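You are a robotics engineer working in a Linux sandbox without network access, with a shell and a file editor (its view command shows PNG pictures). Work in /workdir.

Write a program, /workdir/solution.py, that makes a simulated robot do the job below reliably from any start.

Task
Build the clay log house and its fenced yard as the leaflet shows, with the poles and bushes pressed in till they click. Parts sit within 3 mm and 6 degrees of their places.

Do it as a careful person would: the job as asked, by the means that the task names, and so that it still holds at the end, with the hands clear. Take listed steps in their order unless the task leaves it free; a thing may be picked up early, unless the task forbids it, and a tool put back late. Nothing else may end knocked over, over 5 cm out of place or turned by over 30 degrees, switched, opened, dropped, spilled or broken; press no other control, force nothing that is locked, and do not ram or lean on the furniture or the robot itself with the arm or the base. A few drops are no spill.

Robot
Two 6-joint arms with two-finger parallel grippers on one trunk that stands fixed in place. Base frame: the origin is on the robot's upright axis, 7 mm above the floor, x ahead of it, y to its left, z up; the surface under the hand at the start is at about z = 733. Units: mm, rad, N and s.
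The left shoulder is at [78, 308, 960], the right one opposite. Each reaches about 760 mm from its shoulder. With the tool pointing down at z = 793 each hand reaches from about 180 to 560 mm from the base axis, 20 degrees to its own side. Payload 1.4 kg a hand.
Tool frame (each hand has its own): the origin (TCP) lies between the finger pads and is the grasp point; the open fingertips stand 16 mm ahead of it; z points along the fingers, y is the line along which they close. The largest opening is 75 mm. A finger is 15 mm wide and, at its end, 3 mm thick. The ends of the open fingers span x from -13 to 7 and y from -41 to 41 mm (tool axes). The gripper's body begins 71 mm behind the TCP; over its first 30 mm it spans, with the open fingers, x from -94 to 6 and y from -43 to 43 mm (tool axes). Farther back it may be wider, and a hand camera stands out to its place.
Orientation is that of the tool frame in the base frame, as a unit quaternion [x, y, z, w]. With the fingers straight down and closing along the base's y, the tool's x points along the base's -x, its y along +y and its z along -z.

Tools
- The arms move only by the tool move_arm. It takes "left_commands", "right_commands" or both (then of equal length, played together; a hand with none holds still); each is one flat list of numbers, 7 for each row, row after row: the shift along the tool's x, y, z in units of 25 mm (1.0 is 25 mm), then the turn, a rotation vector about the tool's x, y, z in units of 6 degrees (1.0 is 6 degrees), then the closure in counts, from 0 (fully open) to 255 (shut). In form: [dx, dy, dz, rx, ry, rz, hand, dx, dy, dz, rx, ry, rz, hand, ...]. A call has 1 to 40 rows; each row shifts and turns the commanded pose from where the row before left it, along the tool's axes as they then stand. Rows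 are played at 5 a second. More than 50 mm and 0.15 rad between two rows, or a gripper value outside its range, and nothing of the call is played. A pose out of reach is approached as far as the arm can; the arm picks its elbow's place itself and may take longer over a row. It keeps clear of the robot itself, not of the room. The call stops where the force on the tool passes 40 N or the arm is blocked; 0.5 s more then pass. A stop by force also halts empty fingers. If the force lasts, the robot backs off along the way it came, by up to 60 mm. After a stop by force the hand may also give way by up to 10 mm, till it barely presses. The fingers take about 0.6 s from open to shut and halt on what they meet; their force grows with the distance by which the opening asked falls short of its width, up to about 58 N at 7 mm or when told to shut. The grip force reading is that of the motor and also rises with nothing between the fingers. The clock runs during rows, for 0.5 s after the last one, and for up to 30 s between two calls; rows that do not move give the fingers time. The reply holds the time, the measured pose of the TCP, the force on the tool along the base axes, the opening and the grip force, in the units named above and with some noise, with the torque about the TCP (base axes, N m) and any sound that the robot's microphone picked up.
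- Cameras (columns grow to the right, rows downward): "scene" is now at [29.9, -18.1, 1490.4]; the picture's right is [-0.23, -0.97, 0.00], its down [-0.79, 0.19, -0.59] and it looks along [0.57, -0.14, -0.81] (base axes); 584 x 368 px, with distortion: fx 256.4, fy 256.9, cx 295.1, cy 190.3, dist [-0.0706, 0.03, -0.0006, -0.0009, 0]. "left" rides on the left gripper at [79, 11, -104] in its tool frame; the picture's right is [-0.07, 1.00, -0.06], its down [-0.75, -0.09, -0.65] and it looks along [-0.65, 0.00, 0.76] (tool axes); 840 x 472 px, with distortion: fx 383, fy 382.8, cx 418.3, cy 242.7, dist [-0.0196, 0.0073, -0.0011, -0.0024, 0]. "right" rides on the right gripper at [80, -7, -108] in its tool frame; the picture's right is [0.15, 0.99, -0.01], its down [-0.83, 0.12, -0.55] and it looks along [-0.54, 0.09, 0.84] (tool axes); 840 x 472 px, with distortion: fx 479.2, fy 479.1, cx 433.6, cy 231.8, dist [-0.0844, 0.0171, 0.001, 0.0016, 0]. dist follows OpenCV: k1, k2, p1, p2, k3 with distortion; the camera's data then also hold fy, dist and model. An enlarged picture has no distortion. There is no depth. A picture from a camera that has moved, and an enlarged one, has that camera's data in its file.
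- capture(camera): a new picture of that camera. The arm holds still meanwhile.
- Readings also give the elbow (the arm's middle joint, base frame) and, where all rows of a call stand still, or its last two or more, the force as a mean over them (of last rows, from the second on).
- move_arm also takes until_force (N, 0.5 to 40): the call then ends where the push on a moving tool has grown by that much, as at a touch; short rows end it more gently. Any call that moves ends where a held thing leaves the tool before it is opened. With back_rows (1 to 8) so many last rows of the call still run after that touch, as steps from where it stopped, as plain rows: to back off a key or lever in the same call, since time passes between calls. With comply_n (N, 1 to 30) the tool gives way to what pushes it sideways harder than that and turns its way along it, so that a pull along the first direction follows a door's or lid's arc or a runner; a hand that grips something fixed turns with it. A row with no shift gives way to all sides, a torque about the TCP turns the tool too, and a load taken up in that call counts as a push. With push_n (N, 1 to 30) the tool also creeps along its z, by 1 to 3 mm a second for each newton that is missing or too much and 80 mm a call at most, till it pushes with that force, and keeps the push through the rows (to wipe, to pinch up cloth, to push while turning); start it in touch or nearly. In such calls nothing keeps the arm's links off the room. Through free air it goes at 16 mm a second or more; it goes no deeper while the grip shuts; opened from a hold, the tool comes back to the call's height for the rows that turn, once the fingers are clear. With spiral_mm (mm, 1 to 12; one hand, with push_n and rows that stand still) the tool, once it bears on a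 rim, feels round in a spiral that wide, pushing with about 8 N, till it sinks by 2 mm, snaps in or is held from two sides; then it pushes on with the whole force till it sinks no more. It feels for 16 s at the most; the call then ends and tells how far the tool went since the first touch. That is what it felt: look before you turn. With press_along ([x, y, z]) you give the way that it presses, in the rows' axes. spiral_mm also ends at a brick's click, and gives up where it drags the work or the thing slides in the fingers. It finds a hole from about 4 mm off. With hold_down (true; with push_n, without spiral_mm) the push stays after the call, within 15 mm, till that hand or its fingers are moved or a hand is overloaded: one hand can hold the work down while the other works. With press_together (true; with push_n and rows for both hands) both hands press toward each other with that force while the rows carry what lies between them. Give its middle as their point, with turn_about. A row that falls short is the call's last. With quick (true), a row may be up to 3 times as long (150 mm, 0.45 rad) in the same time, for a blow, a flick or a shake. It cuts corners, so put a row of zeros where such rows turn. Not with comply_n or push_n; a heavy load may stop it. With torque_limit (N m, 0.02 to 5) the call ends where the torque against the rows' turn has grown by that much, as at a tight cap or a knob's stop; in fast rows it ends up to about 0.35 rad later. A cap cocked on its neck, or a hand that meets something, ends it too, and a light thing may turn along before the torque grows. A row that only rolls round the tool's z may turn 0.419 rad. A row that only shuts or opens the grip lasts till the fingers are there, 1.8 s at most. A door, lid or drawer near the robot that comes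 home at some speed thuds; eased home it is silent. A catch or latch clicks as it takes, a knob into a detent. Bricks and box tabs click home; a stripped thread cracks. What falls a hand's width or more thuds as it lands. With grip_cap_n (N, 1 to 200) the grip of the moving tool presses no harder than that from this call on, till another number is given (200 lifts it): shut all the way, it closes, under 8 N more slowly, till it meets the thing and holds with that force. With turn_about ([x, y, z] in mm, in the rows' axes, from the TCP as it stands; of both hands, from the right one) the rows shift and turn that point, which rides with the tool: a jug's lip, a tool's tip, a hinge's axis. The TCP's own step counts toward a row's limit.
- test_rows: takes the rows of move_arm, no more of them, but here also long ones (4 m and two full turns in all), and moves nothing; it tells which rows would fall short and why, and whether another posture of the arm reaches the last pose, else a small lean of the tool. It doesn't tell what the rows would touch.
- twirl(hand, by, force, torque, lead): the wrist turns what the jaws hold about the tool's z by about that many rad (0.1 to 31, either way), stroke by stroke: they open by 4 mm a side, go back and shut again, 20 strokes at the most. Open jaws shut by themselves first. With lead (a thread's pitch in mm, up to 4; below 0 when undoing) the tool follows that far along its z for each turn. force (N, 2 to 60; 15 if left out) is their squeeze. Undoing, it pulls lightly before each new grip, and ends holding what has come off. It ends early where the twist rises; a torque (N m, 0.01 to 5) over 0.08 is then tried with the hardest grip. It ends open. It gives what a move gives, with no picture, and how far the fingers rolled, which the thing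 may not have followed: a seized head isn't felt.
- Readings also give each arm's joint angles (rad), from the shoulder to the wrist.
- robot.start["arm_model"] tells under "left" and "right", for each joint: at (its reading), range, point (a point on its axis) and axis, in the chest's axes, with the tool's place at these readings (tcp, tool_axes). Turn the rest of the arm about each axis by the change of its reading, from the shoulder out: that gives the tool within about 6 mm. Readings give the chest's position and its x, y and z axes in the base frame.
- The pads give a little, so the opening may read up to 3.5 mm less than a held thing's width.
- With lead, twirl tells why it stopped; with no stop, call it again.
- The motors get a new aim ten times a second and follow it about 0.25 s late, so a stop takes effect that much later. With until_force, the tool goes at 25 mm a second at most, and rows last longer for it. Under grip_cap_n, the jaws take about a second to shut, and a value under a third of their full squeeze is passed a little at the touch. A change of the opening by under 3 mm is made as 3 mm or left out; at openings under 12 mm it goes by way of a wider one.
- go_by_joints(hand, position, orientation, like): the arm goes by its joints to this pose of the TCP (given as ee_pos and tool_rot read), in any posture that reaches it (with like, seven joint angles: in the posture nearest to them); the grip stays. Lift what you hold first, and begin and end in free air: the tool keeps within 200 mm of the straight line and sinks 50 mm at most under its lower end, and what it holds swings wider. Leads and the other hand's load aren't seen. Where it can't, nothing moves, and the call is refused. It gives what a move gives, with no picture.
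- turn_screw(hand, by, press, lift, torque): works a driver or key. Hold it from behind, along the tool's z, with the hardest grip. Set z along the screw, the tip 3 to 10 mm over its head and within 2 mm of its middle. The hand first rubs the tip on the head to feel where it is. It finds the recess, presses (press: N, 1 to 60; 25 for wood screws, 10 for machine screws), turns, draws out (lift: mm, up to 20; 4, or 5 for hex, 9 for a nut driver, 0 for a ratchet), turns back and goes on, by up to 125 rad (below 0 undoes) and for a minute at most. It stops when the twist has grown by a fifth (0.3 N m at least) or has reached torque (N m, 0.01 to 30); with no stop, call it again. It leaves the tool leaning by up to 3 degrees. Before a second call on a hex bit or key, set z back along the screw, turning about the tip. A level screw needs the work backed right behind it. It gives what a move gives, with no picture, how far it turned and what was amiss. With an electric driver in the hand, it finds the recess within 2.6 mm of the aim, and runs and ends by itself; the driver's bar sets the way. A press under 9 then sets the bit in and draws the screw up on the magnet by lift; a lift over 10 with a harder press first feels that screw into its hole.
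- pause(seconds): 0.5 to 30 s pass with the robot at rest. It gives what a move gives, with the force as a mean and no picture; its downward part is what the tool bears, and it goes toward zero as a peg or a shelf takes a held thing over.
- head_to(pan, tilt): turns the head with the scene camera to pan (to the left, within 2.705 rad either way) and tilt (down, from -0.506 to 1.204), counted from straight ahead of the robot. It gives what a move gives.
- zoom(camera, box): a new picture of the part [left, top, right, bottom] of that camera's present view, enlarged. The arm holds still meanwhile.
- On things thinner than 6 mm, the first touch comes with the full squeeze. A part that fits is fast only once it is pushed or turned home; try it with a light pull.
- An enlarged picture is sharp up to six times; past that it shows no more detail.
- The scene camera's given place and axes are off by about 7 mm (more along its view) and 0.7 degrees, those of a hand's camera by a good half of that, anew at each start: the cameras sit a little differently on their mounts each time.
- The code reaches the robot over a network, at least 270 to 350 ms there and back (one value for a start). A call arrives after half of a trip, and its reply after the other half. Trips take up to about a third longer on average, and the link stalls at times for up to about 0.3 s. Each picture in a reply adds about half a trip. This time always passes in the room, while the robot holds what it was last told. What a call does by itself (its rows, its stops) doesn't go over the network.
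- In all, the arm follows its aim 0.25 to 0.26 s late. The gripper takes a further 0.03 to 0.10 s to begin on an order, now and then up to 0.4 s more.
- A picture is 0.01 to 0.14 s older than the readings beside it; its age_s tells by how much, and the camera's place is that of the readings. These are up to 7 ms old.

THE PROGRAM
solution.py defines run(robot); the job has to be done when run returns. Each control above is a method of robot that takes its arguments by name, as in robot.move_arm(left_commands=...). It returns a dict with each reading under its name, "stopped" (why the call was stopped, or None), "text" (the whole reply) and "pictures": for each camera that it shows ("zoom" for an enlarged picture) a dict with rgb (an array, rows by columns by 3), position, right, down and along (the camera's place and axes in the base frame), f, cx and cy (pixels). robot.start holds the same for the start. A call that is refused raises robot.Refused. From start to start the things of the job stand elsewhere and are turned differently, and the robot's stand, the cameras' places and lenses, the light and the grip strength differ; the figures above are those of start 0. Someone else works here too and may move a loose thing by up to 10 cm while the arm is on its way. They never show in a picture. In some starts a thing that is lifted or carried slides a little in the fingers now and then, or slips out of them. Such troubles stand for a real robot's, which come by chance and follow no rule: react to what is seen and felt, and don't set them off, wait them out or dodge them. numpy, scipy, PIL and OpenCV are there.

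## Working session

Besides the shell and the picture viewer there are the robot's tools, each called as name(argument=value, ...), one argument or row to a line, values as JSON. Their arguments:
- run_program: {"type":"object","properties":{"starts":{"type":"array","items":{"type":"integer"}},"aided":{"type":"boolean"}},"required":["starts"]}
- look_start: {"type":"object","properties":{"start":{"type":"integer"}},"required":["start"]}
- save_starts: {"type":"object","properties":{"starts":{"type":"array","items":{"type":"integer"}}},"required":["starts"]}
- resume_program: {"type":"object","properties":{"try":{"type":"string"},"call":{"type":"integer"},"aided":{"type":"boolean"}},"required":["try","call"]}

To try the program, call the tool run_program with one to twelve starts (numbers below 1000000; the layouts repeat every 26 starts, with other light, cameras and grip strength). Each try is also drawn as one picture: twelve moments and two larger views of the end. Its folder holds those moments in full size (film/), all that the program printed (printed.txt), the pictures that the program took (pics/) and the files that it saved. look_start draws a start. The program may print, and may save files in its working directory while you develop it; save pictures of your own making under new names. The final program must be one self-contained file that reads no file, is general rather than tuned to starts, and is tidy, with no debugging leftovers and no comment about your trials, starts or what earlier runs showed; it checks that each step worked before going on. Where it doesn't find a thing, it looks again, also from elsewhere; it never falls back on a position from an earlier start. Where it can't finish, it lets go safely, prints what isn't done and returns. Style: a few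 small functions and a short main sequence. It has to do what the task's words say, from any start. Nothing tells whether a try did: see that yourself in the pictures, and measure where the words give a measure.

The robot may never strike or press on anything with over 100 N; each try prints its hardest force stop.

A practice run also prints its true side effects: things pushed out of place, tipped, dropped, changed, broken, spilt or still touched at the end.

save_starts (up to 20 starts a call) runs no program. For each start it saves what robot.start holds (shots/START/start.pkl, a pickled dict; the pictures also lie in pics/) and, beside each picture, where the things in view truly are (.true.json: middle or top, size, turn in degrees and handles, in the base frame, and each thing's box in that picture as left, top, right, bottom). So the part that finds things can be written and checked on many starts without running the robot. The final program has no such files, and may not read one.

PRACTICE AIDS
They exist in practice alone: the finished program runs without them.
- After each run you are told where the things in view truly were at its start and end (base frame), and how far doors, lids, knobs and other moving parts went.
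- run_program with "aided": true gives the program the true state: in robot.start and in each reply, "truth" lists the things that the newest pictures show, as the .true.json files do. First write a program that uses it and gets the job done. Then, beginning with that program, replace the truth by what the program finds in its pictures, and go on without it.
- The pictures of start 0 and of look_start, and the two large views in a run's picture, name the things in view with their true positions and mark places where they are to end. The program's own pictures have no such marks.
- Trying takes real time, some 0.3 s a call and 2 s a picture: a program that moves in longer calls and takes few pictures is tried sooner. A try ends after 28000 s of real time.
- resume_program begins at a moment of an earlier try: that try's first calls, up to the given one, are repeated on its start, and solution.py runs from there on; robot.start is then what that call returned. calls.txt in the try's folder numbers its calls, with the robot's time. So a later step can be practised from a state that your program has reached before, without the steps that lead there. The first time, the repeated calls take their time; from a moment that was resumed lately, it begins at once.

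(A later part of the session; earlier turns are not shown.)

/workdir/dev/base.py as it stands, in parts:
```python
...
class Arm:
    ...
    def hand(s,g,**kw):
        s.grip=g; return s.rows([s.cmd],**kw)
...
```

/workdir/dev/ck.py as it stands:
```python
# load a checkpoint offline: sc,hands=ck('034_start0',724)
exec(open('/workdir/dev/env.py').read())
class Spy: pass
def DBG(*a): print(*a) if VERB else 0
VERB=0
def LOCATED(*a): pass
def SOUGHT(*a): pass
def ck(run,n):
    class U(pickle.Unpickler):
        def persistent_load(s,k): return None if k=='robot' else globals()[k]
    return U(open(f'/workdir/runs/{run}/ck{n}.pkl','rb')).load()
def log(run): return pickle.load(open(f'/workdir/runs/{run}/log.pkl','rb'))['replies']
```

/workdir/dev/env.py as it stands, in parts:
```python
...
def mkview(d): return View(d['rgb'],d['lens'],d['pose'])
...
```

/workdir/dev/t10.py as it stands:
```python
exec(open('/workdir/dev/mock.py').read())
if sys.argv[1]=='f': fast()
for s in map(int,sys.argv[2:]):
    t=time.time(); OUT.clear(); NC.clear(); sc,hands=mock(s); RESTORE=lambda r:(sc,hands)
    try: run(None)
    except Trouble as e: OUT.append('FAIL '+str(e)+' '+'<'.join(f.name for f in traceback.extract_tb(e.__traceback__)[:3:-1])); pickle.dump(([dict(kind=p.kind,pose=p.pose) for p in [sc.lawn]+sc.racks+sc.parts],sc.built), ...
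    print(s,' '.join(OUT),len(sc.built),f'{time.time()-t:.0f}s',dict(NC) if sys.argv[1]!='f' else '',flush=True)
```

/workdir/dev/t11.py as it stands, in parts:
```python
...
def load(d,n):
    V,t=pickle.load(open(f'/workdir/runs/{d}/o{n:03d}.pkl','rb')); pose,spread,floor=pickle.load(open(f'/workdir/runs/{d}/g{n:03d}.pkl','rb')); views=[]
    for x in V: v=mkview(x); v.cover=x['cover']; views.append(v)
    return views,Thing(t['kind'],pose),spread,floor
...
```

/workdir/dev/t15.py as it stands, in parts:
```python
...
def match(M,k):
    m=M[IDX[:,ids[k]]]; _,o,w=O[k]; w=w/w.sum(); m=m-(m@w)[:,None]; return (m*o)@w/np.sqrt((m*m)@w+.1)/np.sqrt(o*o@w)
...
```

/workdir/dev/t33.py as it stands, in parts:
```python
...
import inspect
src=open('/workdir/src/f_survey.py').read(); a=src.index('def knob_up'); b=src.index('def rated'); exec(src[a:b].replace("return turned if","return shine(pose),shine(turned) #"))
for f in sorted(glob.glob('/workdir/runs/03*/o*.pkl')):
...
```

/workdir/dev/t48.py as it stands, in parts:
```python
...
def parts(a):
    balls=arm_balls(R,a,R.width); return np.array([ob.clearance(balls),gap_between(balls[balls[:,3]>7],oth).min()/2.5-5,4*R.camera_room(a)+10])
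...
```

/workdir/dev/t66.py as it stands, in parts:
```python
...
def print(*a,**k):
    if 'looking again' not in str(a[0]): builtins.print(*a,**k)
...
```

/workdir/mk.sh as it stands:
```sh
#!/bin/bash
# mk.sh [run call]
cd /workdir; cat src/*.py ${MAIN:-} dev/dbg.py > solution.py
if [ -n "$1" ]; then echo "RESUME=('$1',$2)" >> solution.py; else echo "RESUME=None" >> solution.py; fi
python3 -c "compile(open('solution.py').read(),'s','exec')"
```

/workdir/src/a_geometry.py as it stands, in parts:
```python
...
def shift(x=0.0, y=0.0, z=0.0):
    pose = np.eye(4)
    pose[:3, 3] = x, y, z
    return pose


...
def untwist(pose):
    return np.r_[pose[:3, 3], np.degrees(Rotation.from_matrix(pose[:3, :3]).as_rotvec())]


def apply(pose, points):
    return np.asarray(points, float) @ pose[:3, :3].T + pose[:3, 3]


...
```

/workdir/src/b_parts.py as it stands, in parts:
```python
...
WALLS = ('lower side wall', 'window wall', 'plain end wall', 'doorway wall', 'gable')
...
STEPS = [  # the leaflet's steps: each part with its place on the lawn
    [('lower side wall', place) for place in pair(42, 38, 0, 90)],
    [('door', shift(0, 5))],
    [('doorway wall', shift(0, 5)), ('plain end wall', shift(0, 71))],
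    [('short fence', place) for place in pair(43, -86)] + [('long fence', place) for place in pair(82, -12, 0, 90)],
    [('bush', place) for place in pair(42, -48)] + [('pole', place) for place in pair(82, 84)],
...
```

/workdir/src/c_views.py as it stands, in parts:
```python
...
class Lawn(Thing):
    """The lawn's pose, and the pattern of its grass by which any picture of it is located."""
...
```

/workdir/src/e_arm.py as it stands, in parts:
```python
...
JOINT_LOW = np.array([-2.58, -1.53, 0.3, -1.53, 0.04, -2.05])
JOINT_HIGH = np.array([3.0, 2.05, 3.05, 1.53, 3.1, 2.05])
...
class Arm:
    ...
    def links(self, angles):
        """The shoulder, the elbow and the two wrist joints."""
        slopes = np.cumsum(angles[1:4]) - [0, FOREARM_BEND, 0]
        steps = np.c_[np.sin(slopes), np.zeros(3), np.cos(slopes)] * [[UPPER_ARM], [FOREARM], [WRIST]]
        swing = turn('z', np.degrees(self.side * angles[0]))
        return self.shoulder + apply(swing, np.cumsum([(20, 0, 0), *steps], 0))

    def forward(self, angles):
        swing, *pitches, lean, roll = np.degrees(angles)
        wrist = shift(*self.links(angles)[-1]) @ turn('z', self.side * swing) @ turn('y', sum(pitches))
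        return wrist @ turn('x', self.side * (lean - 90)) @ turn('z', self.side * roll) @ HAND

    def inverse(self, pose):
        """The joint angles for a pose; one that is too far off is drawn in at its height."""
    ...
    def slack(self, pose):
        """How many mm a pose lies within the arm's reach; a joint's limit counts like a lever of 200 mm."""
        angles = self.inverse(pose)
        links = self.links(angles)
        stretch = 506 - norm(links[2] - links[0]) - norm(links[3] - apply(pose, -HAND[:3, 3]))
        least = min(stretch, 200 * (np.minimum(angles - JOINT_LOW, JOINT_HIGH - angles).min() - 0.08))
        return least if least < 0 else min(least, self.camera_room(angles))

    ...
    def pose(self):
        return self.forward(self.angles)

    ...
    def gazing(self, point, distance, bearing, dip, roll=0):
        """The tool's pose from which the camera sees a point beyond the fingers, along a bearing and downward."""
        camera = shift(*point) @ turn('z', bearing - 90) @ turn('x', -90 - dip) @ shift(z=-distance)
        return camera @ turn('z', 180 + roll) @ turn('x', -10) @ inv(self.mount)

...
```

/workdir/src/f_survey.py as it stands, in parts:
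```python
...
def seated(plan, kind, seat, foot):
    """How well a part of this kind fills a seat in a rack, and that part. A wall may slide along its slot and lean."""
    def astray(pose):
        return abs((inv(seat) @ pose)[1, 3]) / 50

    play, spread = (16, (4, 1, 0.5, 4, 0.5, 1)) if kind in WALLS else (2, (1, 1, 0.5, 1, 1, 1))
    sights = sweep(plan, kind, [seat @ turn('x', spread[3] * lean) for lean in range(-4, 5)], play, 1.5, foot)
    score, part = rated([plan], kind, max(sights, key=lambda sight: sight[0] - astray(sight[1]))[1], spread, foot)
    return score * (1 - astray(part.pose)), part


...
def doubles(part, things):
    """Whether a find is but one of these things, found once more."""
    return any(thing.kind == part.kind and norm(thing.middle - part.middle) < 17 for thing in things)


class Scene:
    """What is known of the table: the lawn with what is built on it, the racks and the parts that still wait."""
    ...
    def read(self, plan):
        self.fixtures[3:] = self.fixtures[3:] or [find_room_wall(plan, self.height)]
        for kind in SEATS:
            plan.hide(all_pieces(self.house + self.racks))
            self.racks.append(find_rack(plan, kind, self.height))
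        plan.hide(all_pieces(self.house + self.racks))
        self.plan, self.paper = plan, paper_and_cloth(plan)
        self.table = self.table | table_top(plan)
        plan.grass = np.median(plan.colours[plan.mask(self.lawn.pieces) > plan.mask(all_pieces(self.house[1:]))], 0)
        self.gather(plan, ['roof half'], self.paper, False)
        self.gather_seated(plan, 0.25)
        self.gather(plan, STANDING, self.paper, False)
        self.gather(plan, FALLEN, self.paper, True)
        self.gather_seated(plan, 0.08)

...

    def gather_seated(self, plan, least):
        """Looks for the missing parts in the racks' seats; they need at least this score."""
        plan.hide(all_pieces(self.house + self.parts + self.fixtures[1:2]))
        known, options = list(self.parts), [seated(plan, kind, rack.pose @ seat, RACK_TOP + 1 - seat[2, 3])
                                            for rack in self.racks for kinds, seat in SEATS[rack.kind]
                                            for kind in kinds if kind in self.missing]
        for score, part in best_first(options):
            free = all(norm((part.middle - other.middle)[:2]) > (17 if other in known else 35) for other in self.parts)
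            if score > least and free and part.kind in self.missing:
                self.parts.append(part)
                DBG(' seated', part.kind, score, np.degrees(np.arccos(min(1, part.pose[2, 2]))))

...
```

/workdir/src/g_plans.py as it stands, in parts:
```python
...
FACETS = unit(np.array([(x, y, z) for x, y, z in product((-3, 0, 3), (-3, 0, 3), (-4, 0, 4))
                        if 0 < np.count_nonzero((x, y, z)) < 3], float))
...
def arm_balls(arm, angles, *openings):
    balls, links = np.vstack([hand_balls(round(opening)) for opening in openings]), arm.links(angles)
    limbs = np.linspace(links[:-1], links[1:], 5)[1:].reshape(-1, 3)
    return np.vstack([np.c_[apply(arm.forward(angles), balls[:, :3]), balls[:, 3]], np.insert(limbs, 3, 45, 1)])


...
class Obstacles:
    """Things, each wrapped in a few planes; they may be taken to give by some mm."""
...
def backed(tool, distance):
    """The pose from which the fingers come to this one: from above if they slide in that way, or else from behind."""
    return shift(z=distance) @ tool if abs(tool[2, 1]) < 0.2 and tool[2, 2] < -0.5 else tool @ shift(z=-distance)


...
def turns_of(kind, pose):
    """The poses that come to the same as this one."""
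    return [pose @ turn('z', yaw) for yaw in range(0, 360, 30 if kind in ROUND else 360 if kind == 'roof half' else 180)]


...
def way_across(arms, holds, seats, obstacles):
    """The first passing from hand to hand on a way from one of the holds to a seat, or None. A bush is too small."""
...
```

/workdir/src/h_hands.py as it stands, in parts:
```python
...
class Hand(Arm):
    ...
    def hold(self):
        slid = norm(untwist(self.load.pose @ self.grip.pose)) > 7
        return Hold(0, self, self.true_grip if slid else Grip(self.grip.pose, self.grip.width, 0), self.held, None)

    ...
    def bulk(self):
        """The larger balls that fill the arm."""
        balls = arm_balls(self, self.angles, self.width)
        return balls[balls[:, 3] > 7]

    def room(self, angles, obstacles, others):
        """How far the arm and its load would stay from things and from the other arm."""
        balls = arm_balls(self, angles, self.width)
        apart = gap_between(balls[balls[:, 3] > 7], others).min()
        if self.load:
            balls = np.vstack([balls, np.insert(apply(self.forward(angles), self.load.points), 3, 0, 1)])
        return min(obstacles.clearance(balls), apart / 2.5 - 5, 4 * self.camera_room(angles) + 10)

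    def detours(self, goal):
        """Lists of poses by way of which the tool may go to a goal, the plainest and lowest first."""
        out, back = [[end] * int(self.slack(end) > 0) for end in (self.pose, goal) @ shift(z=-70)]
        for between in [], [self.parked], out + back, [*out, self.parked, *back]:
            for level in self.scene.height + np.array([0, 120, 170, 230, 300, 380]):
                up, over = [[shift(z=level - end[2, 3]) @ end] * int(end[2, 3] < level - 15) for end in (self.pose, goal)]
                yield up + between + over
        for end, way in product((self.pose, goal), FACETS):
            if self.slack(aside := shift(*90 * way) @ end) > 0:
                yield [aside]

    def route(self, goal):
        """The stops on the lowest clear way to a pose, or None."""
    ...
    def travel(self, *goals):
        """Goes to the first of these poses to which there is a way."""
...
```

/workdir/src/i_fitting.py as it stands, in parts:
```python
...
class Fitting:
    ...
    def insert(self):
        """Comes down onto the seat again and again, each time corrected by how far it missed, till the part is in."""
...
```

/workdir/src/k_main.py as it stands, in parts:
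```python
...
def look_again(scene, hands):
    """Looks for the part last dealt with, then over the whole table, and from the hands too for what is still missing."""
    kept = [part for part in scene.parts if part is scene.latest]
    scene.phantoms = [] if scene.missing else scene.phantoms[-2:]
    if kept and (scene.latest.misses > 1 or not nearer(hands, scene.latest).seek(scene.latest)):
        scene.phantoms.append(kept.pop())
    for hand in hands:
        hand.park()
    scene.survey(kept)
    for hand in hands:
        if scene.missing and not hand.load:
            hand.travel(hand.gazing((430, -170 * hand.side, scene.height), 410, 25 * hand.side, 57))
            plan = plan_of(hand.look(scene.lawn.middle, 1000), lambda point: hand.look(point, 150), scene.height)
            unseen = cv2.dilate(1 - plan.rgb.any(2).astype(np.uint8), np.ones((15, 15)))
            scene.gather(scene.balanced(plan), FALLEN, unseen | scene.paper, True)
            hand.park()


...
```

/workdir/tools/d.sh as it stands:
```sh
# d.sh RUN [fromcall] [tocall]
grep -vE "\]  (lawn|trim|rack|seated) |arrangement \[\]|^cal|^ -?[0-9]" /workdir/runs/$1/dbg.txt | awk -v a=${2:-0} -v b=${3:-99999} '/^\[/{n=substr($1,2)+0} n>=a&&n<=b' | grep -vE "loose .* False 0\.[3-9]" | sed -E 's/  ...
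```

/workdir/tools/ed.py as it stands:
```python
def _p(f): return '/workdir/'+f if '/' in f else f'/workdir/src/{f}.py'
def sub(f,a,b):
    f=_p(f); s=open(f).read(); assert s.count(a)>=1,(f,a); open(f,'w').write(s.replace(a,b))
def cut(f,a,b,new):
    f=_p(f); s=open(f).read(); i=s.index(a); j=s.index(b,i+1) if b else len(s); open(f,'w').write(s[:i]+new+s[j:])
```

```bash
cd /workdir && W=170 bash tools/d.sh 050_start92 1160 1253 | grep -v "^ckpt"; cat src/i_fitting.py
```

```text
[1161] landed [-0.9 0.4 -1 0.7 0.7 -0.1] [-0.4, 0.5, 0.8]
[1162] probed [-0.3 1.3 -1 -0.5 -0.3 0.1] [3.0, 2.2, 7.3]
[1163] pushed 5 [-0.4 1.5 -1 0.2 -0 -0 ] [-0.3, -0.4, 3.3] []
[1169] located #79 gable 0.7 [-0.1 -0.4 -0.2 -0.5 0.2 -0.2] 0.71 0.70 0.70 0.70 true[0.3 -0 1 ] yaw 0 tilt 0/0
[1169] SEAT gable true[0.4 -0.2 0.8] yaw 0 tilt 0/0
[1169] ===== beam
[1176] located #80 beam 0.63 [-4.1 4.1 -6.9 -0.6 1.2 -0.3] 0.42 0.72 0.72 0.72 true[2.9 -6.3 5.9] yaw 0 tilt 39/2
[1186] gripped [-3 1 4.1 0.5 0.9 0.1] 8.5
[1187] ===== pass right [430 0 970 -6.6 -49.8 157.9]
[1190] TROUBLE Stuck('the left arm finds no clear way') travel < examine < hand_over < onward_hold < place_part | 
[1208] surveyed; missing [] wall [532 4.6]
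[1208] ===== pass right [430 0 970 -6.6 -49.8 157.9]
[1211] TROUBLE Stuck('the left arm finds no clear way') travel < examine < hand_over < onward_hold < place_part | 
[1226] sought #81 beam 0.71 [520.6 -88.3 744.3 -0.3 -0 -89.7] true[0.1 1.9 2.6] yaw 0 tilt 45/0
[1241] surveyed; missing [] wall [532 4.6]
[1246] located #82 beam 0.72 [1.5 0.1 0.7 -0 0.1 -0 ] 0.72 0.72 0.72 0.72 true[-1.4 1.8 1.9] yaw 0 tilt 45/0
[1249] gripped [-1 -0.1 -0 -0 0.1 -0.2] 8.5
[1250] fetched beam right 3.13
[1253] DROPPED beam 0.0 [518 -96.3 856.9]
[1253] TROUBLE Trouble('the held thing left the tool') _dropping < place_part | 


# ---------------------------------------------------------------- fitting parts

ENTRIES = {  # heights over the seat: where a part comes between others, where it has to be in line; its leading point
    'lower side wall': (60, 60, (0, 0, 0)), 'window wall': (24, 24, (0, 0, 0)), 'gable': (18, 6, (0, 0, 18)),
    'plain end wall': (33, 33, (0, 0, 27)), 'doorway wall': (33, 33, (0, 0, 27)), 'door': (8, 8, (10, 0, -8)),
    'short fence': (8, 8, (0, 0, -8)), 'long fence': (8, 8, (0, 0, -8)), 'pole': (7, 7, (0, 0, -7)),
    'bush': (7, 7, (0, 0, -7)), 'beam': (7, 6, (0, 0, 0)), 'roof half': (16, 6.5, (0, 0, 25))}
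DOOR_CANT = shift(x=-3) @ turn('y', 14)  # the door's corner on the camera's side goes into the slot first


class Fitting:
    """One hand sets its load into a seat, while the other watches."""

    def __init__(self, hand, seat):
        self.hand, self.seat, self.kind = hand, seat, hand.load.kind
        self.stands = []  # from where the other hand has looked
        self.tip = turn('z', 180 * (hand.load.pose[0, 0] < 0)) @ shift(*ENTRIES[self.kind][2])

    def bad_grip(self, words):
        """Notes that the part is not held as planned, so that it is taken anew."""
        self.hand.grip = self.hand.true_grip
        return Trouble(f'the {self.kind} {words}')

    def views(self, thing, anew):
        """More and more pictures of a thing: the hand's own, then the other's from one side after another."""
        hand, watcher, views = self.hand, self.hand.other, []
        for number, looker in enumerate((hand, watcher, watcher, watcher)):
            if number > (0 if anew else 1):
                watcher.face(thing(), [view.pose for view in views] + self.stands[-2:], LOW_VIEWS)
                self.stands.append(watcher.pose @ watcher.mount)
            view = looker.lawn_view(thing())
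            if view:
                views.append(looker.screened(view, thing()))
            if view and views[1:] or number == 3 and len(views) == 1:
                yield views

    def sight(self, thing, spread, anew):
        """Where the part is, beside the lawn."""
        options = [(0, None)]
        for views in self.views(thing, anew):
            options.append(located(views, thing(), spread, self.hand.scene.lawn.pose[2, 3]))
            if options[-1][0] > 0.45:
                break
        score, found = best_first(options)[0]
        if score < 0.2:
            raise Lost(f'the {self.kind} is not made out')
        return found.pose

    def measure(self):
        """Looks how the load lies in the fingers."""
        hand = self.hand
        spread = (3, 3, 4, 4, 4, 0.1) if self.kind in ROUND else (4, 1.5, 4, 1.5, 4, 1.5)
        if self.kind == 'bush':
            bush = Thing('bush', hand.pose @ hand.load.pose)
            bush = located([hand.close_up(bush)], bush, spread, 0)[1]
            hand.load.pose = inv(hand.pose) @ bush.pose
            hand.lawn_view(hand.held)
        else:
            pose = self.sight(lambda: hand.held, spread, True)
            hand.load.pose = inv(hand.tool) @ pose
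        cost = awkwardness(hand, None, self.seat, hand.hold.grip, Obstacles(hand.scene.things, give=1))
        if cost == np.inf or self.kind in CLICKING and hand.true_grip.headroom < 1.3:
            raise self.bad_grip('has slid too far in the fingers')

    @property
    def height(self):
        return (self.hand.held.pose - self.seat)[2, 3]

    def press(self, leeway):
        """Pushes the load home; tells whether it got there."""
        hand = self.hand
        if self.height > 12:
            hand.slide(hand.holding(shift(z=10) @ self.seat), 10)
            if self.height > 20:
                raise Trouble(f'something is in the way of the {self.kind}')
        for force in (10, 18, 26, 32, 37) if self.kind in CLICKING else (5, 10, 15):
            hand.slide(hand.holding(self.seat), 10, (0, 0, -force))
            DBG(' pushed', force, untwist(inv(self.seat) @ hand.held.pose), hand.reply[hand.name + '_wrist_force'], SOUND(hand.reply))
            if hand.clicks if self.kind in CLICKING else self.height < 1.8 + leeway - force / 8:
                return True
        return False

    def enter(self):
        """Feels whether the load has found its way in."""
        hand, depth = self.hand, ENTRIES[self.kind][1] - 4.5
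        if self.kind == 'door':
            hand.slide(hand.holding(shift(z=5) @ self.seat), 5, 3 * (self.seat @ self.tip)[:3, 0] - (0, 0, 4))
        if self.height > depth:
            hand.slide(shift(z=-2) @ hand.pose, 5, (0, 0, -7))
            DBG(' probed', untwist(inv(self.seat) @ hand.held.pose), hand.reply[hand.name + '_wrist_force'])
        return self.height < depth

    def offset(self, attempt):
        """How far beside the seat to try: with a roof half away from the other one, with pegs and holes in a spiral."""
        if self.kind == 'roof half':
            return self.seat[:3, 0] * min(0.5 + 0.7 * attempt, 3)
        return apply(turn('z', 137.5 * attempt), (0.5 * max(0, attempt - 2) ** 0.5, 0, 0)) * (self.kind != 'beam')

    def insert(self):
        """Comes down onto the seat again and again, each time corrected by how far it missed, till the part is in."""
        hand, tip, (clear, entry, _) = self.hand, self.tip, ENTRIES[self.kind]
        goal = shift(z=entry) @ self.seat @ tip @ (DOOR_CANT if self.kind == 'door' else np.eye(4))
        hand.travel(hand.holding(shift(z=clear - entry + 30) @ goal @ inv(tip)))
        self.measure()
        aim = shift(z=clear - entry + 5) @ goal
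        hand.stroke(hand.holding(aim @ inv(tip)), 16)
        trim, balks = difference(aim, hand.held.pose @ tip), 0
        DBG(' trim', trim)
        for attempt in range(14):
            spot = shift(*self.offset(attempt)) @ goal
            trim[:2], hand.clicks = trim[:2].clip(-10, 10), 0
            hand.stroke(hand.holding(nudged(shift(z=-8) @ spot, trim) @ inv(tip)), clear - entry + 24)
            miss = difference(spot, hand.held.pose @ tip)
            DBG(' landed', untwist(inv(goal) @ hand.held.pose @ tip), hand.reply[hand.name + '_wrist_force'])
            in_line = self.kind != 'beam' or abs(miss[:3] @ goal[:3, 0]) < 0.6 + attempt / 10
            entered = in_line and norm(miss[:2]) < 4 and self.enter()
            if entered and self.press(attempt / 12):
                return
            balks += bool(entered and self.kind in CLICKING or norm(miss[:2]) > 8)
            trim += miss * (0.7, 0.7, 0, 0, 0, 0.7)
            hand.slide(shift(z=max(5, clear + 12 - self.height)) @ hand.pose, 8)
            if balks == 4:
                break
            if attempt % 2:
                self.measure()
        raise self.bad_grip('does not go in')

    def release(self):
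        """Lets go, and looks whether the part has stayed in its place, unless it has clicked in."""
        scene = self.hand.scene
        part = scene.latest = Thing(self.kind, self.seat)
        scene.parts.append(part)
        self.hand.let_go()
        for anew in (False, True):
            if self.kind not in CLICKING:
                part.pose = self.sight(lambda: part, (2, 2, 2, 2, 2, 2), anew)
            off = (part.middle - Thing(self.kind, self.seat).middle) @ self.seat[:3, :3]
            if norm(off * (1, 0.7, 1)) < 2.3 and norm(difference(part.pose, self.seat)[3:]) < 5:
                return scene.parts.remove(part)
        raise Trouble(f'the {self.kind} has not stayed in its place')
```

```bash
cd /workdir && python3 - <<'EOF'
exec(open('tools/ed.py').read())
sub('g_plans',"""    limbs = np.linspace(links[:-1], links[1:], 5)[1:].reshape(-1, 3)
    return np.vstack([np.c_[apply(arm.forward(angles), balls[:, :3]), balls[:, 3]], np.insert(limbs, 3, 45, 1)])
""","""    limbs, elbow = np.insert(np.linspace(links[:-1], links[1:], 5)[1:].reshape(-1, 3), 3, 45, 1), (*links[1], 82)
    return np.vstack([np.c_[apply(arm.forward(angles), balls[:, :3]), balls[:, 3]], limbs, elbow])
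""")
EOF
cat > dev/t73.py <<'EOF'
exec(open('/workdir/dev/ck.py').read())
sc,hands=ck('050_start92',1190); L,R=hands
seats=turns_of('beam',sc.lawn.pose@STEPS[7][0][1]); ob=Obstacles(sc.things)
p=way_across(hands,[R.hold],seats,ob); hold=p[1]
part=R.held; sc.parts.append(part); before=backed(part.pose@hold.grip.pose,50); ob=Obstacles(sc.things)
print(untwist(R.pose),untwist(L.pose),untwist(before),L.slack(before),L.room(L.inverse(before),ob,R.bulk()),L.room(L.angles,ob,R.bulk()))
print(L.angles,L.inverse(before))
for det in list(L.detours(before))[:26]:
    stops = np.clip([L.inverse(pose) for pose in (L.pose, *det, before)], JOINT_LOW + 0.06, JOINT_HIGH - 0.06)
    path = np.linspace(stops[:-1], stops[1:], 14, axis=1).reshape(-1, 6)
    print(len(det),np.array([L.room(a,ob,R.bulk()) for a in path]).round().astype(int)[-16:])
EOF
python3 dev/t73.py
```

```text
[425.81 -13.77 988.79  22.88 165.85  52.3 ] [ 316.79  108.86 1125.5    52.43  142.02  -18.47] [343.42  19.7  974.72  38.73  81.27  14.96] 44.0062434584661 17.704199546519913 39.75844051922655
[ 0.59  0.01  1.26  1.35  1.46 -0.08] [ 1.15  0.19  2.6  -1.23  2.44 -0.62]
0 [ 40  27  16   7   0  -7 -16 -23 -22 -14  -7   0   8  18]
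0 [ 40  27  16   7   0  -7 -16 -23 -22 -14  -7   0   8  18]
0 [ 40  27  16   7   0  -7 -16 -23 -22 -14  -7   0   8  18]
0 [ 40  27  16   7   0  -7 -16 -23 -22 -14  -7   0   8  18]
1 [-8 -1 -1  0  1  2  3  4  6  7  9 11 12 14 16 18]
1 [ -1   1   1  -3  -6  -9 -10  -9  -6  -3   0   3   7  10  14  18]
1 [70 69 69 70 71 71 63 47 31 16  5 -1 -8 -3  7 18]
1 [70 69 69 70 71 71 63 47 31 16  5 -1 -8 -3  7 18]
1 [70 69 69 70 71 71 63 47 31 16  5 -1 -8 -3  7 18]
1 [70 69 69 70 71 71 63 47 31 16  5 -1 -8 -3  7 18]
2 [-9 -1 -1  0  1  2  3  4  6  7  9 11 12 14 16 18]
2 [  5   1   1  -3  -6  -9 -10  -9  -6  -3   0   3   7  10  14  18]
1 [ -3 -23 -23 -18 -14  -9  -4   1   6  12  14  19  21  20  19  18]
1 [ -3 -23 -23 -18 -14  -9  -4   1   6  12  14  19  21  20  19  18]
1 [ -3 -23 -23 -18 -14  -9  -4   1   6  12  14  19  21  20  19  18]
1 [ -3 -23 -23 -18 -14  -9  -4   1   6  12  14  19  21  20  19  18]
2 [ 1 -1 -1  0  1  2  3  4  6  7  9 11 12 14 16 18]
2 [ -2   1   1  -3  -6  -9 -10  -9  -6  -3   0   3   7  10  14  18]
2 [  5 -23 -23 -18 -14  -9  -4   1   6  12  14  19  21  20  19  18]
2 [  5 -23 -23 -18 -14  -9  -4   1   6  12  14  19  21  20  19  18]
2 [  5 -23 -23 -18 -14  -9  -4   1   6  12  14  19  21  20  19  18]
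2 [  5 -23 -23 -18 -14  -9  -4   1   6  12  14  19  21  20  19  18]
3 [ 1 -1 -1  0  1  2  3  4  6  7  9 11 12 14 16 18]
3 [ -2   1   1  -3  -6  -9 -10  -9  -6  -3   0   3   7  10  14  18]
1 [ 34  34  34  20   8  -2  -8  -7  -9 -11 -14 -12  -7  -1   8  18]
1 [34 34 34 22 12  3 -3 -6 -5 -5 -3  0  4  8 12 18]
```

```bash
cd /workdir && python3 - <<'EOF'
exec(open('tools/ed.py').read())
sub('h_hands',"""        for end, way in product((self.pose, goal), FACETS):
            if self.slack(aside := shift(*90 * way) @ end) > 0:
                yield [aside]
""","""        for (first, end), way in product((([], self.pose), ([], goal), ([self.parked], goal)), FACETS):
            if self.slack(aside := shift(*90 * way) @ end) > 0:
                yield [*first, aside]
""")
s=open('dev/t73.py').read(); s=s[:s.index('for det')]+"t=time.time(); print(L.route(before),time.time()-t)\n"; open('dev/t73.py','w').write(s)
EOF
python3 dev/t73.py; cat tools/all.sh; time bash tools/all.sh f | cut -c1-200
```

```text
[425.81 -13.77 988.79  22.88 165.85  52.3 ] [ 316.79  108.86 1125.5    52.43  142.02  -18.47] [343.42  19.7  974.72  38.73  81.27  14.96] 44.0062434584661 17.704199546519913 39.75844051922655
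[ 0.59  0.01  1.26  1.35  1.46 -0.08] [ 1.15  0.19  2.6  -1.23  2.44 -0.62]
[[-0.   -0.32  1.37  1.25  1.57 -0.  ]
 [ 0.97 -0.09  2.91 -1.26  2.26 -0.62]
 [ 1.15  0.19  2.6  -1.23  2.44 -0.62]] 1.0855629444122314
export OMP_NUM_THREADS=1 OPENBLAS_NUM_THREADS=1; cd /workdir
(python3 dev/t10.py $1 0 1 2 3 4 5 6 7 8 9 > /tmp/s0.txt 2>&1 &  python3 dev/t10.py $1 10 11 12 13 14 15 16 17 18 19 > /tmp/s1.txt 2>&1; wait); cat /tmp/s0.txt /tmp/s1.txt | grep -v "looking again"
0 lay:doorw[315,390] yard/lon[-50,60] lawn/dow[-131,102] lay:roof[300,240] lay:roof[480,195] push:yard[63,-3] push:lawn[-18,-78] push:yard[-4,-66] 20 15s 
1 lawn/dow[-167,-58] lay:roof[405,-525] lay:bush[516,-60] yard/sho[-80,0] lay:bush[255,-306] lay:bush[405,-216] push:yard[89,8] 20 24s 
2 lay:roof[345,-510] lay:beam[285,-300] yard/sho[0,-40] lay:bush[412,-349] lawn/dow[-195,-37] wall/low[-110,0] lay:roof[525,-75] push:wall[119,7] push:lawn[9,72] push:yard[13,46] 20 21s 
3 lay:roof[465,-495] lay:bush[263,180] lay:bush[306,225] yard/lon[-180,-110] lawn/dow[-171,-149] lay:bush[261,180] push:yard[69,-2] lawn/pol[37,32] lawn/pol[37,32] push:yard[1,56] push:lawn[109,4] law
4 lay:beam[270,255] lay:bush[336,-420] lay:bush[411,-420] wall/gab[-120,-80] lawn/dow[-107,-83] lawn/dow[-59,-46] lay:roof[435,225] lay:bush[397,-424] lay:roof[495,495] lawn/sho[39,30] lawn/pol[39,30]
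5 lawn/dow[-154,40] lay:lower[270,420] wall/pla[-60,20] lay:roof[390,-555] lay:bush[321,-405] lay:bush[330,-216] lay:roof[525,-270] push:wall[68,4] 20 25s 
6 lay:roof[450,-495] lay:roof[285,-390] lay:bush[292,-214] yard/sho[-50,-30] lawn/dow[-165,-90] wall/low[-60,-20] lay:bush[445,-307] lay:bush[300,-201] push:wall[71,5] push:yard[60,1] 20 34s 
7 wall/low[-110,20] lawn/dow[-149,68] lay:roof[540,-135] yard/lon[-20,0] lay:bush[349,-382] lay:bush[255,-171] push:wall[116,13] push:lawn[-8,-54] push:wall[4,-42] 20 20s 
8 lawn/dow[-85,-3] lawn/dow[-85,-3] lawn/dow[-47,-1] wall/low[-180,0] lay:roof[315,-510] lay:bush[315,-186] push:wall[148,-59] push:wall[29,71] 20 15s 
9 lawn/dow[-100,15] lawn/dow[-52,7] lay:lower[510,60] wall/pla[-130,0] lay:bush[270,-248] lay:bush[265,-232] push:wall[127,-40] push:wall[14,46] 20 24s 
10 lay:roof[300,225] lawn/dow[-172,34] lay:roof[420,-540] lay:bush[246,-375] lay:bush[255,-308] wall/gab[-80,0] lay:bush[274,-397] push:wall[89,7] 20 22s 
11 lay:roof[465,-420] lay:bush[259,292] lay:bush[274,352] yard/sho[-120,-120] lay:roof[480,-450] yard/doo[20,-60] lawn/dow[-126,-243] lay:bush[246,285] lawn/sho[23,44] push:lawn[-61,134] push:yard[-39
12 lawn/dow[-204,-76] wall/pla[-70,0] lay:roof[540,-195] push:wall[77,-13] 20 16s 
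13 lawn/dow[-90,49] lawn/dow[-90,49] lawn/dow[-20,11] wall/doo[-140,60] push:wall[136,-83] 20 17s 
14 lawn/dow[-66,14] lawn/dow[-66,14] lawn/dow[-66,14] lay:beam[270,-330] lay:bush[411,-555] wall/low[-120,0] lay:roof[495,330] push:wall[129,-7] 20 20s 
15 lawn/dow[-68,-31] lawn/dow[-68,-31] lawn/dow[-18,-8] lay:bush[321,-270] yard/sho[-50,0] lay:bush[330,-186] push:yard[59,6] 20 20s 
16 lawn/dow[-67,-10] lawn/dow[-67,-10] lawn/dow[-22,-3] lay:bush[247,-169] lay:bush[246,-240] wall/gab[-100,0] lay:bush[280,-337] lay:roof[510,405] push:wall[108,11] 20 44s 
17 lawn/dow[-75,1] lawn/dow[-75,1] lay:bush[246,-165] wall/pla[-70,0] lay:roof[345,390] lay:bush[262,-244] push:wall[79,9] 20 15s 
18 lawn/dow[-191,-56] lay:doorw[315,510] wall/low[-90,0] lay:bush[300,-263] lay:roof[525,-225] push:wall[99,3] 20 13s 
19 lawn/dow[-70,-20] lawn/dow[-70,-20] lay:roof[525,-510] lay:beam[345,-330] lay:bush[306,-225] yard/pol[-80,0] push:yard[87,16] 20 13s 
real	3m49.519s
user	7m8.904s
sys	0m0.765s
```

```bash
cd /workdir && awk '{print $1, $(NF-1)}' /tmp/s0.txt /tmp/s1.txt | tr '\n' ';'; cat > dev/t74.py <<'EOF'
# re-read saved surveys
exec(open('/workdir/dev/ck.py').read())
out=[]
def DBG(tag,*a):
    if tag==' seated' and (a[1]<.42 or a[2]>8): out.append(f'S:{a[0]} {a[1]:.2f} t{a[2]:.0f}')
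    if tag==' loose' and (a[1] or a[2]<.3 or a[0] in WALLS): out.append(f'L:{a[0]} {int(a[1])} {a[2]:.2f} {a[3][:2].round().astype(int)}')
for f in sys.argv[1:]:
    d=pickle.load(open(f,'rb')); plan=mkview(d['plan']); l=Lawn.__new__(Lawn); l.kind='lawn'; l.pose=d['lawn']; sc=Scene(None,[],l); sc.built=d['built']; out.clear()
    sc.read(plan); print(f[5:-4],len(sc.built),sc.missing,' | '.join(out),flush=True)
EOF
export OMP_NUM_THREADS=1 OPENBLAS_NUM_THREADS=1; (python3 dev/t74.py $(ls -v runs/050_start{79,81,82}/s*.pkl) > /tmp/a.txt 2>&1 & python3 dev/t74.py $(ls -v runs/050_start{91,92}/s*.pkl) > /tmp/b.txt 2>&1; wait); cat /tmp/a.txt /tmp/b.txt | cut -c10-220
```

```text
0 20;1 20;2 20;3 20;4 20;5 20;6 20;7 20;8 20;9 20;10 20;11 20;12 20;13 20;14 20;15 20;16 20;17 20;18 20;19 20;
Still running in the background as job /tmp/bash_jobs.1000/5c8d751df997 (pid 6474).
```

```bash
cat /tmp/a.txt /tmp/b.txt | cut -c10-220
```

```text
79/s64 0 [] 
79/s174 0 [] 
79/s220 0 [] L:lower side wall 0 0.05 [451 152] | L:lower side wall 1 0.79 [462 134]
79/s324 2 ['door'] L:door 1 0.11 [266  73]
79/s379 3 [] L:doorway wall 0 0.25 [459 376] | L:doorway wall 1 0.76 [464 379]
79/s461 4 [] L:plain end wall 0 0.63 [474 158]
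79/s545 5 [] L:short fence 1 0.42 [ 438 -198]
79/s652 7 [] 
79/s812 9 [] 
79/s1012 13 [] L:window wall 0 0.18 [393 244] | L:window wall 1 0.71 [391 246]
81/s64 0 [] 
81/s184 0 [] 
81/s266 1 [] S:short fence 0.35 t3 | L:lower side wall 0 0.09 [249 -24] | L:lower side wall 1 0.67 [392 -48]
81/s329 2 [] S:short fence 0.41 t3 | L:door 1 0.60 [ 407 -360]
81/s418 3 [] S:short fence 0.35 t3 | L:doorway wall 0 0.66 [491 358]
81/s448 3 [] S:short fence 0.35 t3 | L:doorway wall 0 0.55 [469 358]
81/s472 3 [] S:short fence 0.34 t3 | L:doorway wall 0 0.54 [469 358]
81/s574 4 [] S:plain end wall 0.38 t16 | S:short fence 0.34 t3
81/s734 7 [] S:long fence 0.38 t5
81/s798 8 [] L:long fence 1 0.46 [ 400 -160]
81/s907 9 [] 
81/s1015 11 [] L:pole 1 0.47 [ 350 -208]
81/s1122 13 [] L:window wall 0 0.28 [455 303] | L:window wall 1 0.61 [456 303]
81/s1232 15 [] L:gable 0 0.12 [372  82] | L:gable 1 0.66 [444 523]
81/s1366 17 [] 
82/s64 0 [] L:doorway wall 0 0.68 [367 403]
82/s205 0 [] L:doorway wall 0 0.68 [367 403]
82/s356 3 [] L:doorway wall 0 0.48 [365 223] | L:doorway wall 1 0.69 [366 225]
82/s441 4 [] L:plain end wall 0 0.39 [270 243] | L:plain end wall 1 0.68 [ 484 -143]
82/s476 4 [] L:plain end wall 0 0.38 [270 243] | L:plain end wall 1 0.68 [ 484 -143]
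82/s658 8 [] L:long fence 1 0.46 [489 475]
82/s692 8 [] L:long fence 1 0.45 [488 471]
82/s849 11 [] L:pole 1 0.47 [532 170]
82/s963 13 [] L:window wall 0 0.56 [ 396 -135]
82/s1059 15 [] L:gable 0 0.61 [341 -83]
82/s1203 18 [] 
91/s64 0 [] 
91/s154 0 [] 
91/s198 0 [] L:lower side wall 0 0.20 [488 250] | L:lower side wall 1 0.75 [493 263]
91/s228 0 [] L:lower side wall 0 0.19 [467 252] | L:lower side wall 1 0.75 [472 264]
91/s302 1 [] L:lower side wall 0 0.21 [467 252] | L:lower side wall 1 0.74 [472 264]
91/s316 1 [] L:lower side wall 0 0.20 [467 252] | L:lower side wall 1 0.74 [471 264]
91/s330 1 [] L:lower side wall 0 0.20 [467 252] | L:lower side wall 1 0.74 [471 264]
91/s394 1 [] L:lower side wall 0 0.19 [467 252] | L:lower side wall 1 0.74 [471 264]
91/s420 1 [] L:lower side wall 0 0.20 [467 252] | L:lower side wall 1 0.74 [472 264]
91/s434 1 [] L:lower side wall 0 0.19 [467 252] | L:lower side wall 1 0.74 [471 264]
91/s464 1 ['window wall'] L:window wall 0 0.36 [452 266] | L:window wall 1 0.04 [449 283]
91/s576 3 ['doorway wall'] L:doorway wall 0 0.05 [ 305 -304] | L:doorway wall 1 0.02 [245 -38]
91/s593 3 ['doorway wall'] L:doorway wall 0 0.05 [ 305 -304] | L:doorway wall 1 0.02 [247 -40]
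91/s622 3 [] L:doorway wall 0 0.73 [543 137]
91/s641 3 [] L:doorway wall 0 0.73 [543 137]
91/s660 3 [] L:doorway wall 0 0.73 [543 137]
91/s679 3 [] L:doorway wall 0 0.72 [543 137]
91/s698 3 [] L:doorway wall 0 0.72 [543 137]
92/s64 0 [] S:short fence 0.41 t1 | S:short fence 0.40 t1
92/s179 0 [] S:short fence 0.40 t1
92/s219 0 [] S:short fence 0.40 t1 | L:lower side wall 0 0.72 [ 375 -335]
92/s312 2 [] S:short fence 0.42 t2 | L:door 1 0.55 [517 131]
92/s369 2 [] L:door 1 0.55 [515  83]
92/s454 3 [] S:short fence 0.38 t2
92/s490 3 [] S:short fence 0.39 t1 | L:doorway wall 0 0.02 [ 255 -284] | L:doorway wall 1 0.70 [ 430 -260]
92/s571 4 [] S:short fence 0.41 t1 | S:short fence 0.39 t1 | L:plain end wall 0 0.03 [670 513] | L:plain end wall 1 0.69 [ 394 -281]
92/s785 9 [] 
92/s890 11 [] S:pole 0.40 t7
92/s995 13 [] L:window wall 0 0.35 [ 492 -397] | L:window wall 1 0.46 [ 496 -400]
92/s1114 15 [] L:gable 0 0.49 [ 463 -207] | L:gable 1 0.49 [ 461 -207]
92/s1208 17 ['beam'] L:beam 0 0.13 [ 339 -315] | L:beam 1 0.13 [283  91]
92/s1241 17 [] 
92/s1280 17 [] 
92/s1350 18 [] L:roof half 0 0.04 [531 290] | L:roof half 0 0.04 [531 290] | L:roof half 1 0.62 [504 345]
```

```bash
cd /workdir && python3 - <<'EOF'
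exec(open('tools/ed.py').read())
sub('f_survey',"self.gather_seated(plan, 0.25)","self.gather_seated(plan, 0.25, self.phantoms)")
sub('f_survey',"self.gather_seated(plan, 0.08)","self.gather_seated(plan, 0.08, [])")
sub('f_survey','''    def gather_seated(self, plan, least):
        """Looks for the missing parts in the racks' seats; they need at least this score."""''','''    def gather_seated(self, plan, least, barred):
        """Looks for the missing parts in the racks' seats; a find needs this score and may not be a barred one."""''')
sub('f_survey',"if score > least and free and part.kind in self.missing:","if score > least and free and part.kind in self.missing and not doubles(part, barred):")
sub('f_survey',"    return score * (1 - astray(part.pose)), part","    return score * (1 - astray(part.pose) - abs(part.pose[2, 1]) / 2), part")
sub('k_main',"""            hand.travel(hand.gazing((430, -170 * hand.side, scene.height), 410, 25 * hand.side, 57))
""","""            spot = (430, -170 * hand.side, scene.height)
            hand.travel(*(hand.gazing(spot, 410, 25 * hand.side, dip) for dip in (57, 50)), hand.parked)
""")
EOF
python3 dev/t74.py runs/050_start91/s464.pkl runs/050_start81/s574.pkl; cat src/j_boards.py; grep -h "SEAT" runs/050_*/dbg.txt | sed -E 's/^\[[0-9]+ [0-9]+s\] SEAT //' | python3 -c "
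import sys,re,numpy as np,collections
D=collections.defaultdict(list)
for l in sys.stdin:
    m=re.match(r'(.*) true\[(.*)\] yaw (\S+) tilt (\d+)',l)
    if m: D[m[1]].append([*map(float,m[2].split()),float(m[3]),float(m[4])])
for k,v in D.items(): v=np.array(v); print(k,len(v),abs(v).max(0),np.linalg.norm(v[:,:3],axis=1).max().round(1))"
```

```text
050_start91/s464 1 [] L:lower side wall 0 0.23 [454 267] | L:lower side wall 1 0.75 [447 277]
050_start81/s574 4 [] S:short fence 0.33 t3 | S:plain end wall 0.31 t16


# ---------------------------------------------------------------- bringing things within reach

HANDLES = {  # what a board may be dragged by, and by how many mm off its middle the grip keeps it from turning
    'dowel': 12, 'pole': 12, 'short fence': 25, 'long fence': 25, **dict.fromkeys(('door', *WALLS), 70)}


def fetch(choose):
    """Takes a part by the hold that is chosen, and chosen again after a close look at it."""
    examined = []
    while True:
        hold = choose()
        if (hold.arm, hold.part) in examined:
            hold.arm.take(hold.part, hold.grip)
            return hold
        hold.arm.examine(hold.part, hold.grip)
        hold.part.pose = levelled(hold.part)
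        examined.append((hold.arm, hold.part))


def way_aside(scene, hands, part, lanes, ghosts=()):
    """The easiest way to lay a part down outside these lanes, and clear of things that are yet to come, or None."""
    holds = takings(hands, scene.things, part)
    return holds and way_to_rest(holds, resting_places(scene, part, lanes), Obstacles([*scene.things, *ghosts], part))


def on_table(scene, part):
    """Whether a part rests on the table, if only with one end."""
    feet = part.points[marks(part.kind)[:, 2] < 5]
    borne = feet[scene.support(feet) > scene.height, :2].astype(np.float32)
    if len(borne) in (0, len(feet)):
        return len(borne) == 0
    return cv2.pointPolygonTest(cv2.convexHull(borne), part.middle[:2], True) < -2 - 6 * (part.kind == 'bush')


def clear_lanes(scene, hands, shifts):
    """Takes away what lies in the way of the boards, or only half on one."""
    def choose():
        hold = way_aside(scene, hands, part, lanes, ghosts)
        if not hold:
            raise Stuck(f'the {part.kind} cannot be laid aside')
        return hold

    lanes = [footprint([board], [10 * unit(way), way], 25 if board is scene.lawn else 12) for board, way in shifts]
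    ghosts = [Thing(thing.kind, shift(*way) @ thing.pose) for board, way in shifts for thing in scene.riders(board)]
    for part in list(scene.parts):
        if on_table(scene, part) and overlap(lanes[0], footprint([part])):
            DBG('===== aside', part.kind)
            try:
                hold = fetch(choose)
                hold.arm.lay_down(hold.pose)
            except Stuck as stuck:
                print(stuck)


def best_pull(scene, hands, board, way):
    """The hold by which a board is dragged farthest on its way without turning much, and that stretch of the way."""
    things, options, radius = scene.things, [], norm(HALVES[board.kind]) / 1.8
    askew = (difference(scene.homes[board.kind], board.pose)[5] + 90) % 180 - 90
    for handle in things:
        inside = (abs(apply(inv(board.pose), handle.pose[:3, 3])) < (*HALVES[board.kind], RACK_TOP + 3)).all()
        if inside and handle.kind in HANDLES and handle.pose[2, 2] > 0.98:
            lever = np.cross(handle.pose[:3, 3] - board.pose[:3, 3], (*unit(way), 0))[2]
            rate = np.degrees(np.copysign(max(abs(lever) - HANDLES[handle.kind], 1), lever) / (radius ** 2 + lever ** 2))
            stretch = unit(way) * np.clip((askew + 13 * np.sign(rate)) / rate, 0, norm(way))
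            holds = carried(all_holds(hands, handle), [handle.pose], Obstacles(things, handle))
            holds = carried(holds, [shift(*stretch) @ handle.pose], Obstacles(scene.fixtures)) * int(norm(stretch) > 12)
            options += [(norm(stretch) - 2 * hold.cost - abs(askew - rate * norm(stretch)), hold, stretch) for hold in holds]
    if not options:
        raise Stuck(f'the {board.kind} cannot be dragged')
    return best_first(options)[0][1:]


def shove(hand, board, way):
    """Moves a board with the fingers that are on it, then looks where it has got to."""
    start = hand.pose
    hand.haul(way, *(11, 22) if board.kind == 'lawn' else (4, min(9 + 3 * hand.scene.setbacks, 18)))
    DBG('hauled', way, difference(hand.pose, start), hand.reply[hand.name + '_wrist_force'])
    hand.scene.move(board, shift(*(hand.pose - start)[:2, 3]) @ board.pose)
    hand.let_go()
    hand.park()
    hand.scene.track(board)


def drag(scene, hands, board, way):
    (_, hand, grip, handle, _), stretch = best_pull(scene, hands, board, way)
    DBG('===== drag', board.kind, way, hand.name, handle.kind, stretch)
    if board is scene.lawn:
        hand.other.give_way()
        hand.travel(backed(handle.pose @ grip.pose, 50))
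        if not (hand.lawn_view(handle) or scene.setbacks or scene.built):
            raise Lost('the lawn is not where it was')
    else:
        hand.examine(handle, grip)
    hand.grasp(handle, grip)
    shove(hand, board, stretch)


def bring_near(scene, hands):
    """Drags the lawn and the racks till the arms reach all that they have to, and checks that by a look over the table."""
    for count in range(12):
        if count and not arrangement(scene, hands):
            scene.survey()
        if not (shifts := arrangement(scene, hands)):
            return
        DBG('arrangement', [(board.kind, way.round()) for board, way in shifts])
        free = [hand for hand in hands if not hand.load]
        clear_lanes(scene, free, shifts)
        drag(scene, free, *shifts[0])
    scene.survey()


def pushings(scene, hands, thing, spot, way, beyond):
    """The holds in which shut fingers come down to a spot in a thing's frame and push it this way, among other things."""
    holds = [Hold(0, hand, Grip(fingers_at(spot, yaw, pitch), 0, 0, 0), thing, None)
             for hand, yaw, pitch in product(hands, (-135, -90, 90, 135, 180), PITCHES)]
    for gone, obstacles in ((0 * way, Obstacles(scene.things)), (14 * unit(way), Obstacles(scene.things, thing)),
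                            (way, Obstacles(beyond, thing))):
        holds = carried(holds, [shift(*gone) @ thing.pose], obstacles, 50)
    return holds


def nudges(scene, hands, part):
    """Ways in which shut fingers may push a part to where it can be taken, or else nearer: cost, hold, way."""
    others, level = [thing for thing in scene.things if thing is not part], scene.support(part.middle)
    for bearing, length in product(range(0, 360, 20), (25, 50)):
        course = shift(*part.middle[:2], level + 4) @ turn('z', bearing)
        way, points = length * course[:2, 0], apply(inv(course), part.points)
        moved = Thing(part.kind, shift(*way) @ part.pose)
        if scene.support(moved.middle) == level and Obstacles(others).gaps(moved.points + (0, 0, 8)).min() > 0:
            costs = [hold.cost for hold in takings(hands, others, moved, any_grips)]
            cost = min(costs + [norm(moved.middle - nearer(hands, part).shoulder)])
            for lean in (0, 20, 40):
                spot = inv(part.pose) @ course @ shift(points[abs(points[:, 1]) < 10, 0].min() - 16 - lean / 5)
                for hold in pushings(scene, hands, part, spot @ turn('y', lean), way + 14 * unit(way), others):
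                    yield cost + hold.cost, hold, way


def nudge(scene, hands):
    """Pushes the part last dealt with to where it can be taken, if it is hemmed in or too far off."""
    part = scene.latest
    if part in scene.parts and not any(hand.load for hand in hands) and not takings(hands, scene.things, part, any_grips):
        for _, (_, hand, grip, *_), way in cheapest_first(nudges(scene, hands, part))[:1]:
            DBG('===== nudge', part.kind, way)
            hand.lower(part.pose @ grip.pose, 0)
            hand.haul(way + 14 * unit(way), 1, 6)
            hand.let_go()
            part.pose = shift(*way) @ part.pose
            if not hand.seek(part):
                raise Lost(f'the {part.kind} is not where it was pushed')


def lane_is_free(scene, board, way):
    """Whether a board can go this way without meeting another, paper or cloth; each setback makes it less choosy."""
    margin = 10 * (board is not scene.lawn and not scene.setbacks)
    ground, lane = (footprint([board], [(0, 0), end], margin) for end in ((0, 0), way + 12 * unit(way)))
    others = {*scene.racks, *[scene.lawn] * (scene.setbacks < 2)} - {board}
    paper = sum(scene.paper_in(footprint([Thing(board.kind, pose)])) for pose in (board.pose, scene.homes[board.kind]))
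    return (scene.paper_in(footprint([board], [(0, 0), way])) < paper + 300 + 500 * scene.setbacks
            and not any(overlap(lane, footprint([other]), ground) for other in others))


def pushes_home(scene, hands, board):
    """Ways in which shut fingers may push a board by an edge toward where it lay: cost, hold, way."""
    miss = untwist(inv(board.pose) @ scene.homes[board.kind])
    beyond = scene.fixtures + scene.racks if board is scene.lawn else scene.things
    for (axis, half), share in product(zip(np.eye(3), HALVES[board.kind]), (1, 0.7, 0.4)):
        way, inward = share * board.pose[:2, :3] @ (axis * miss[:3]).clip(-150, 150), axis * np.sign(miss[:3])
        if norm(way) > 14 and lane_is_free(scene, board, way):
            aside = np.clip(((miss[5] + 90) % 180 - 90) * 100 / (norm(way) + 30), -half / 3, half / 3)
            spot = shift(*-inward * (half + 16)) @ turn('z', heading(inward)) @ shift(0, -aside, scene.height + 4 - board.pose[2, 3])
            for hold in pushings(scene, hands, board, spot, way, beyond):
                yield hold.cost - norm(way), hold, way + 10 * unit(way)


def put_racks_back(scene, hands):
    """Pushes the racks to where they lay; the lawn is moved back only while it is in their way."""
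    for _ in range(20):
        astray = [rack for rack in scene.racks if norm((scene.homes[rack.kind] - rack.pose)[:2, 3]) > 32]
        DBG('===== back', [(rack.kind, difference(scene.homes[rack.kind], rack.pose).round()) for rack in astray])
        if not astray:
            return
        pushes = (cheapest_first(chain(*(pushes_home(scene, hands, rack) for rack in astray)))
                  or cheapest_first(pushes_home(scene, hands, scene.lawn)))
        if pushes:
            _, (_, hand, grip, board, _), way = pushes[0]
            DBG('===== push', board.kind, way)
            hand.lower(board.pose @ grip.pose, 0)
            shove(hand, board, way)
            scene.track(scene.lawn)
        else:
            drag(scene, hands, scene.lawn, 50 * unit((scene.homes['lawn'] - scene.lawn.pose)[:2, 3]))
    raise Stuck('the racks are not back in their places')
lower side wall 16 [1.4 1.3 0.  1.  0. ] 1.6
door 8 [0.9 1.  0.  1.  0. ] 1.3
doorway wall 7 [0.7 1.1 0.  1.  0. ] 1.1
plain end wall 7 [1. 1. 0. 1. 0.] 1.2
short fence 14 [335.1 226.2  12.5  21.   90. ] 337.9
long fence 14 [1.3 1.2 1.5 1.  0. ] 1.7
window wall 14 [1.3 1.2 0.5 1.  0. ] 1.4
gable 14 [1.  1.  0.8 1.  0. ] 1.6
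beam 7 [  1.9   1.3   1.    1.  135. ] 2.2
roof half 14 [1.7 0.8 0.9 1.  0. ] 1.7
```

```bash
cd /workdir && grep -H "SEAT short" runs/050_*/dbg.txt | grep "tilt 90"; rm dev/drops.txt; ./mk.sh; df -h /workdir | tail -1; du -sh runs
```

```text
runs/050_start79/dbg.txt:[574 998s] SEAT short fence true[237.5 119.3 -12.5] yaw -1 tilt 90/0
/dev/vda        252G   15G   67G  18% /
13G	runs
```

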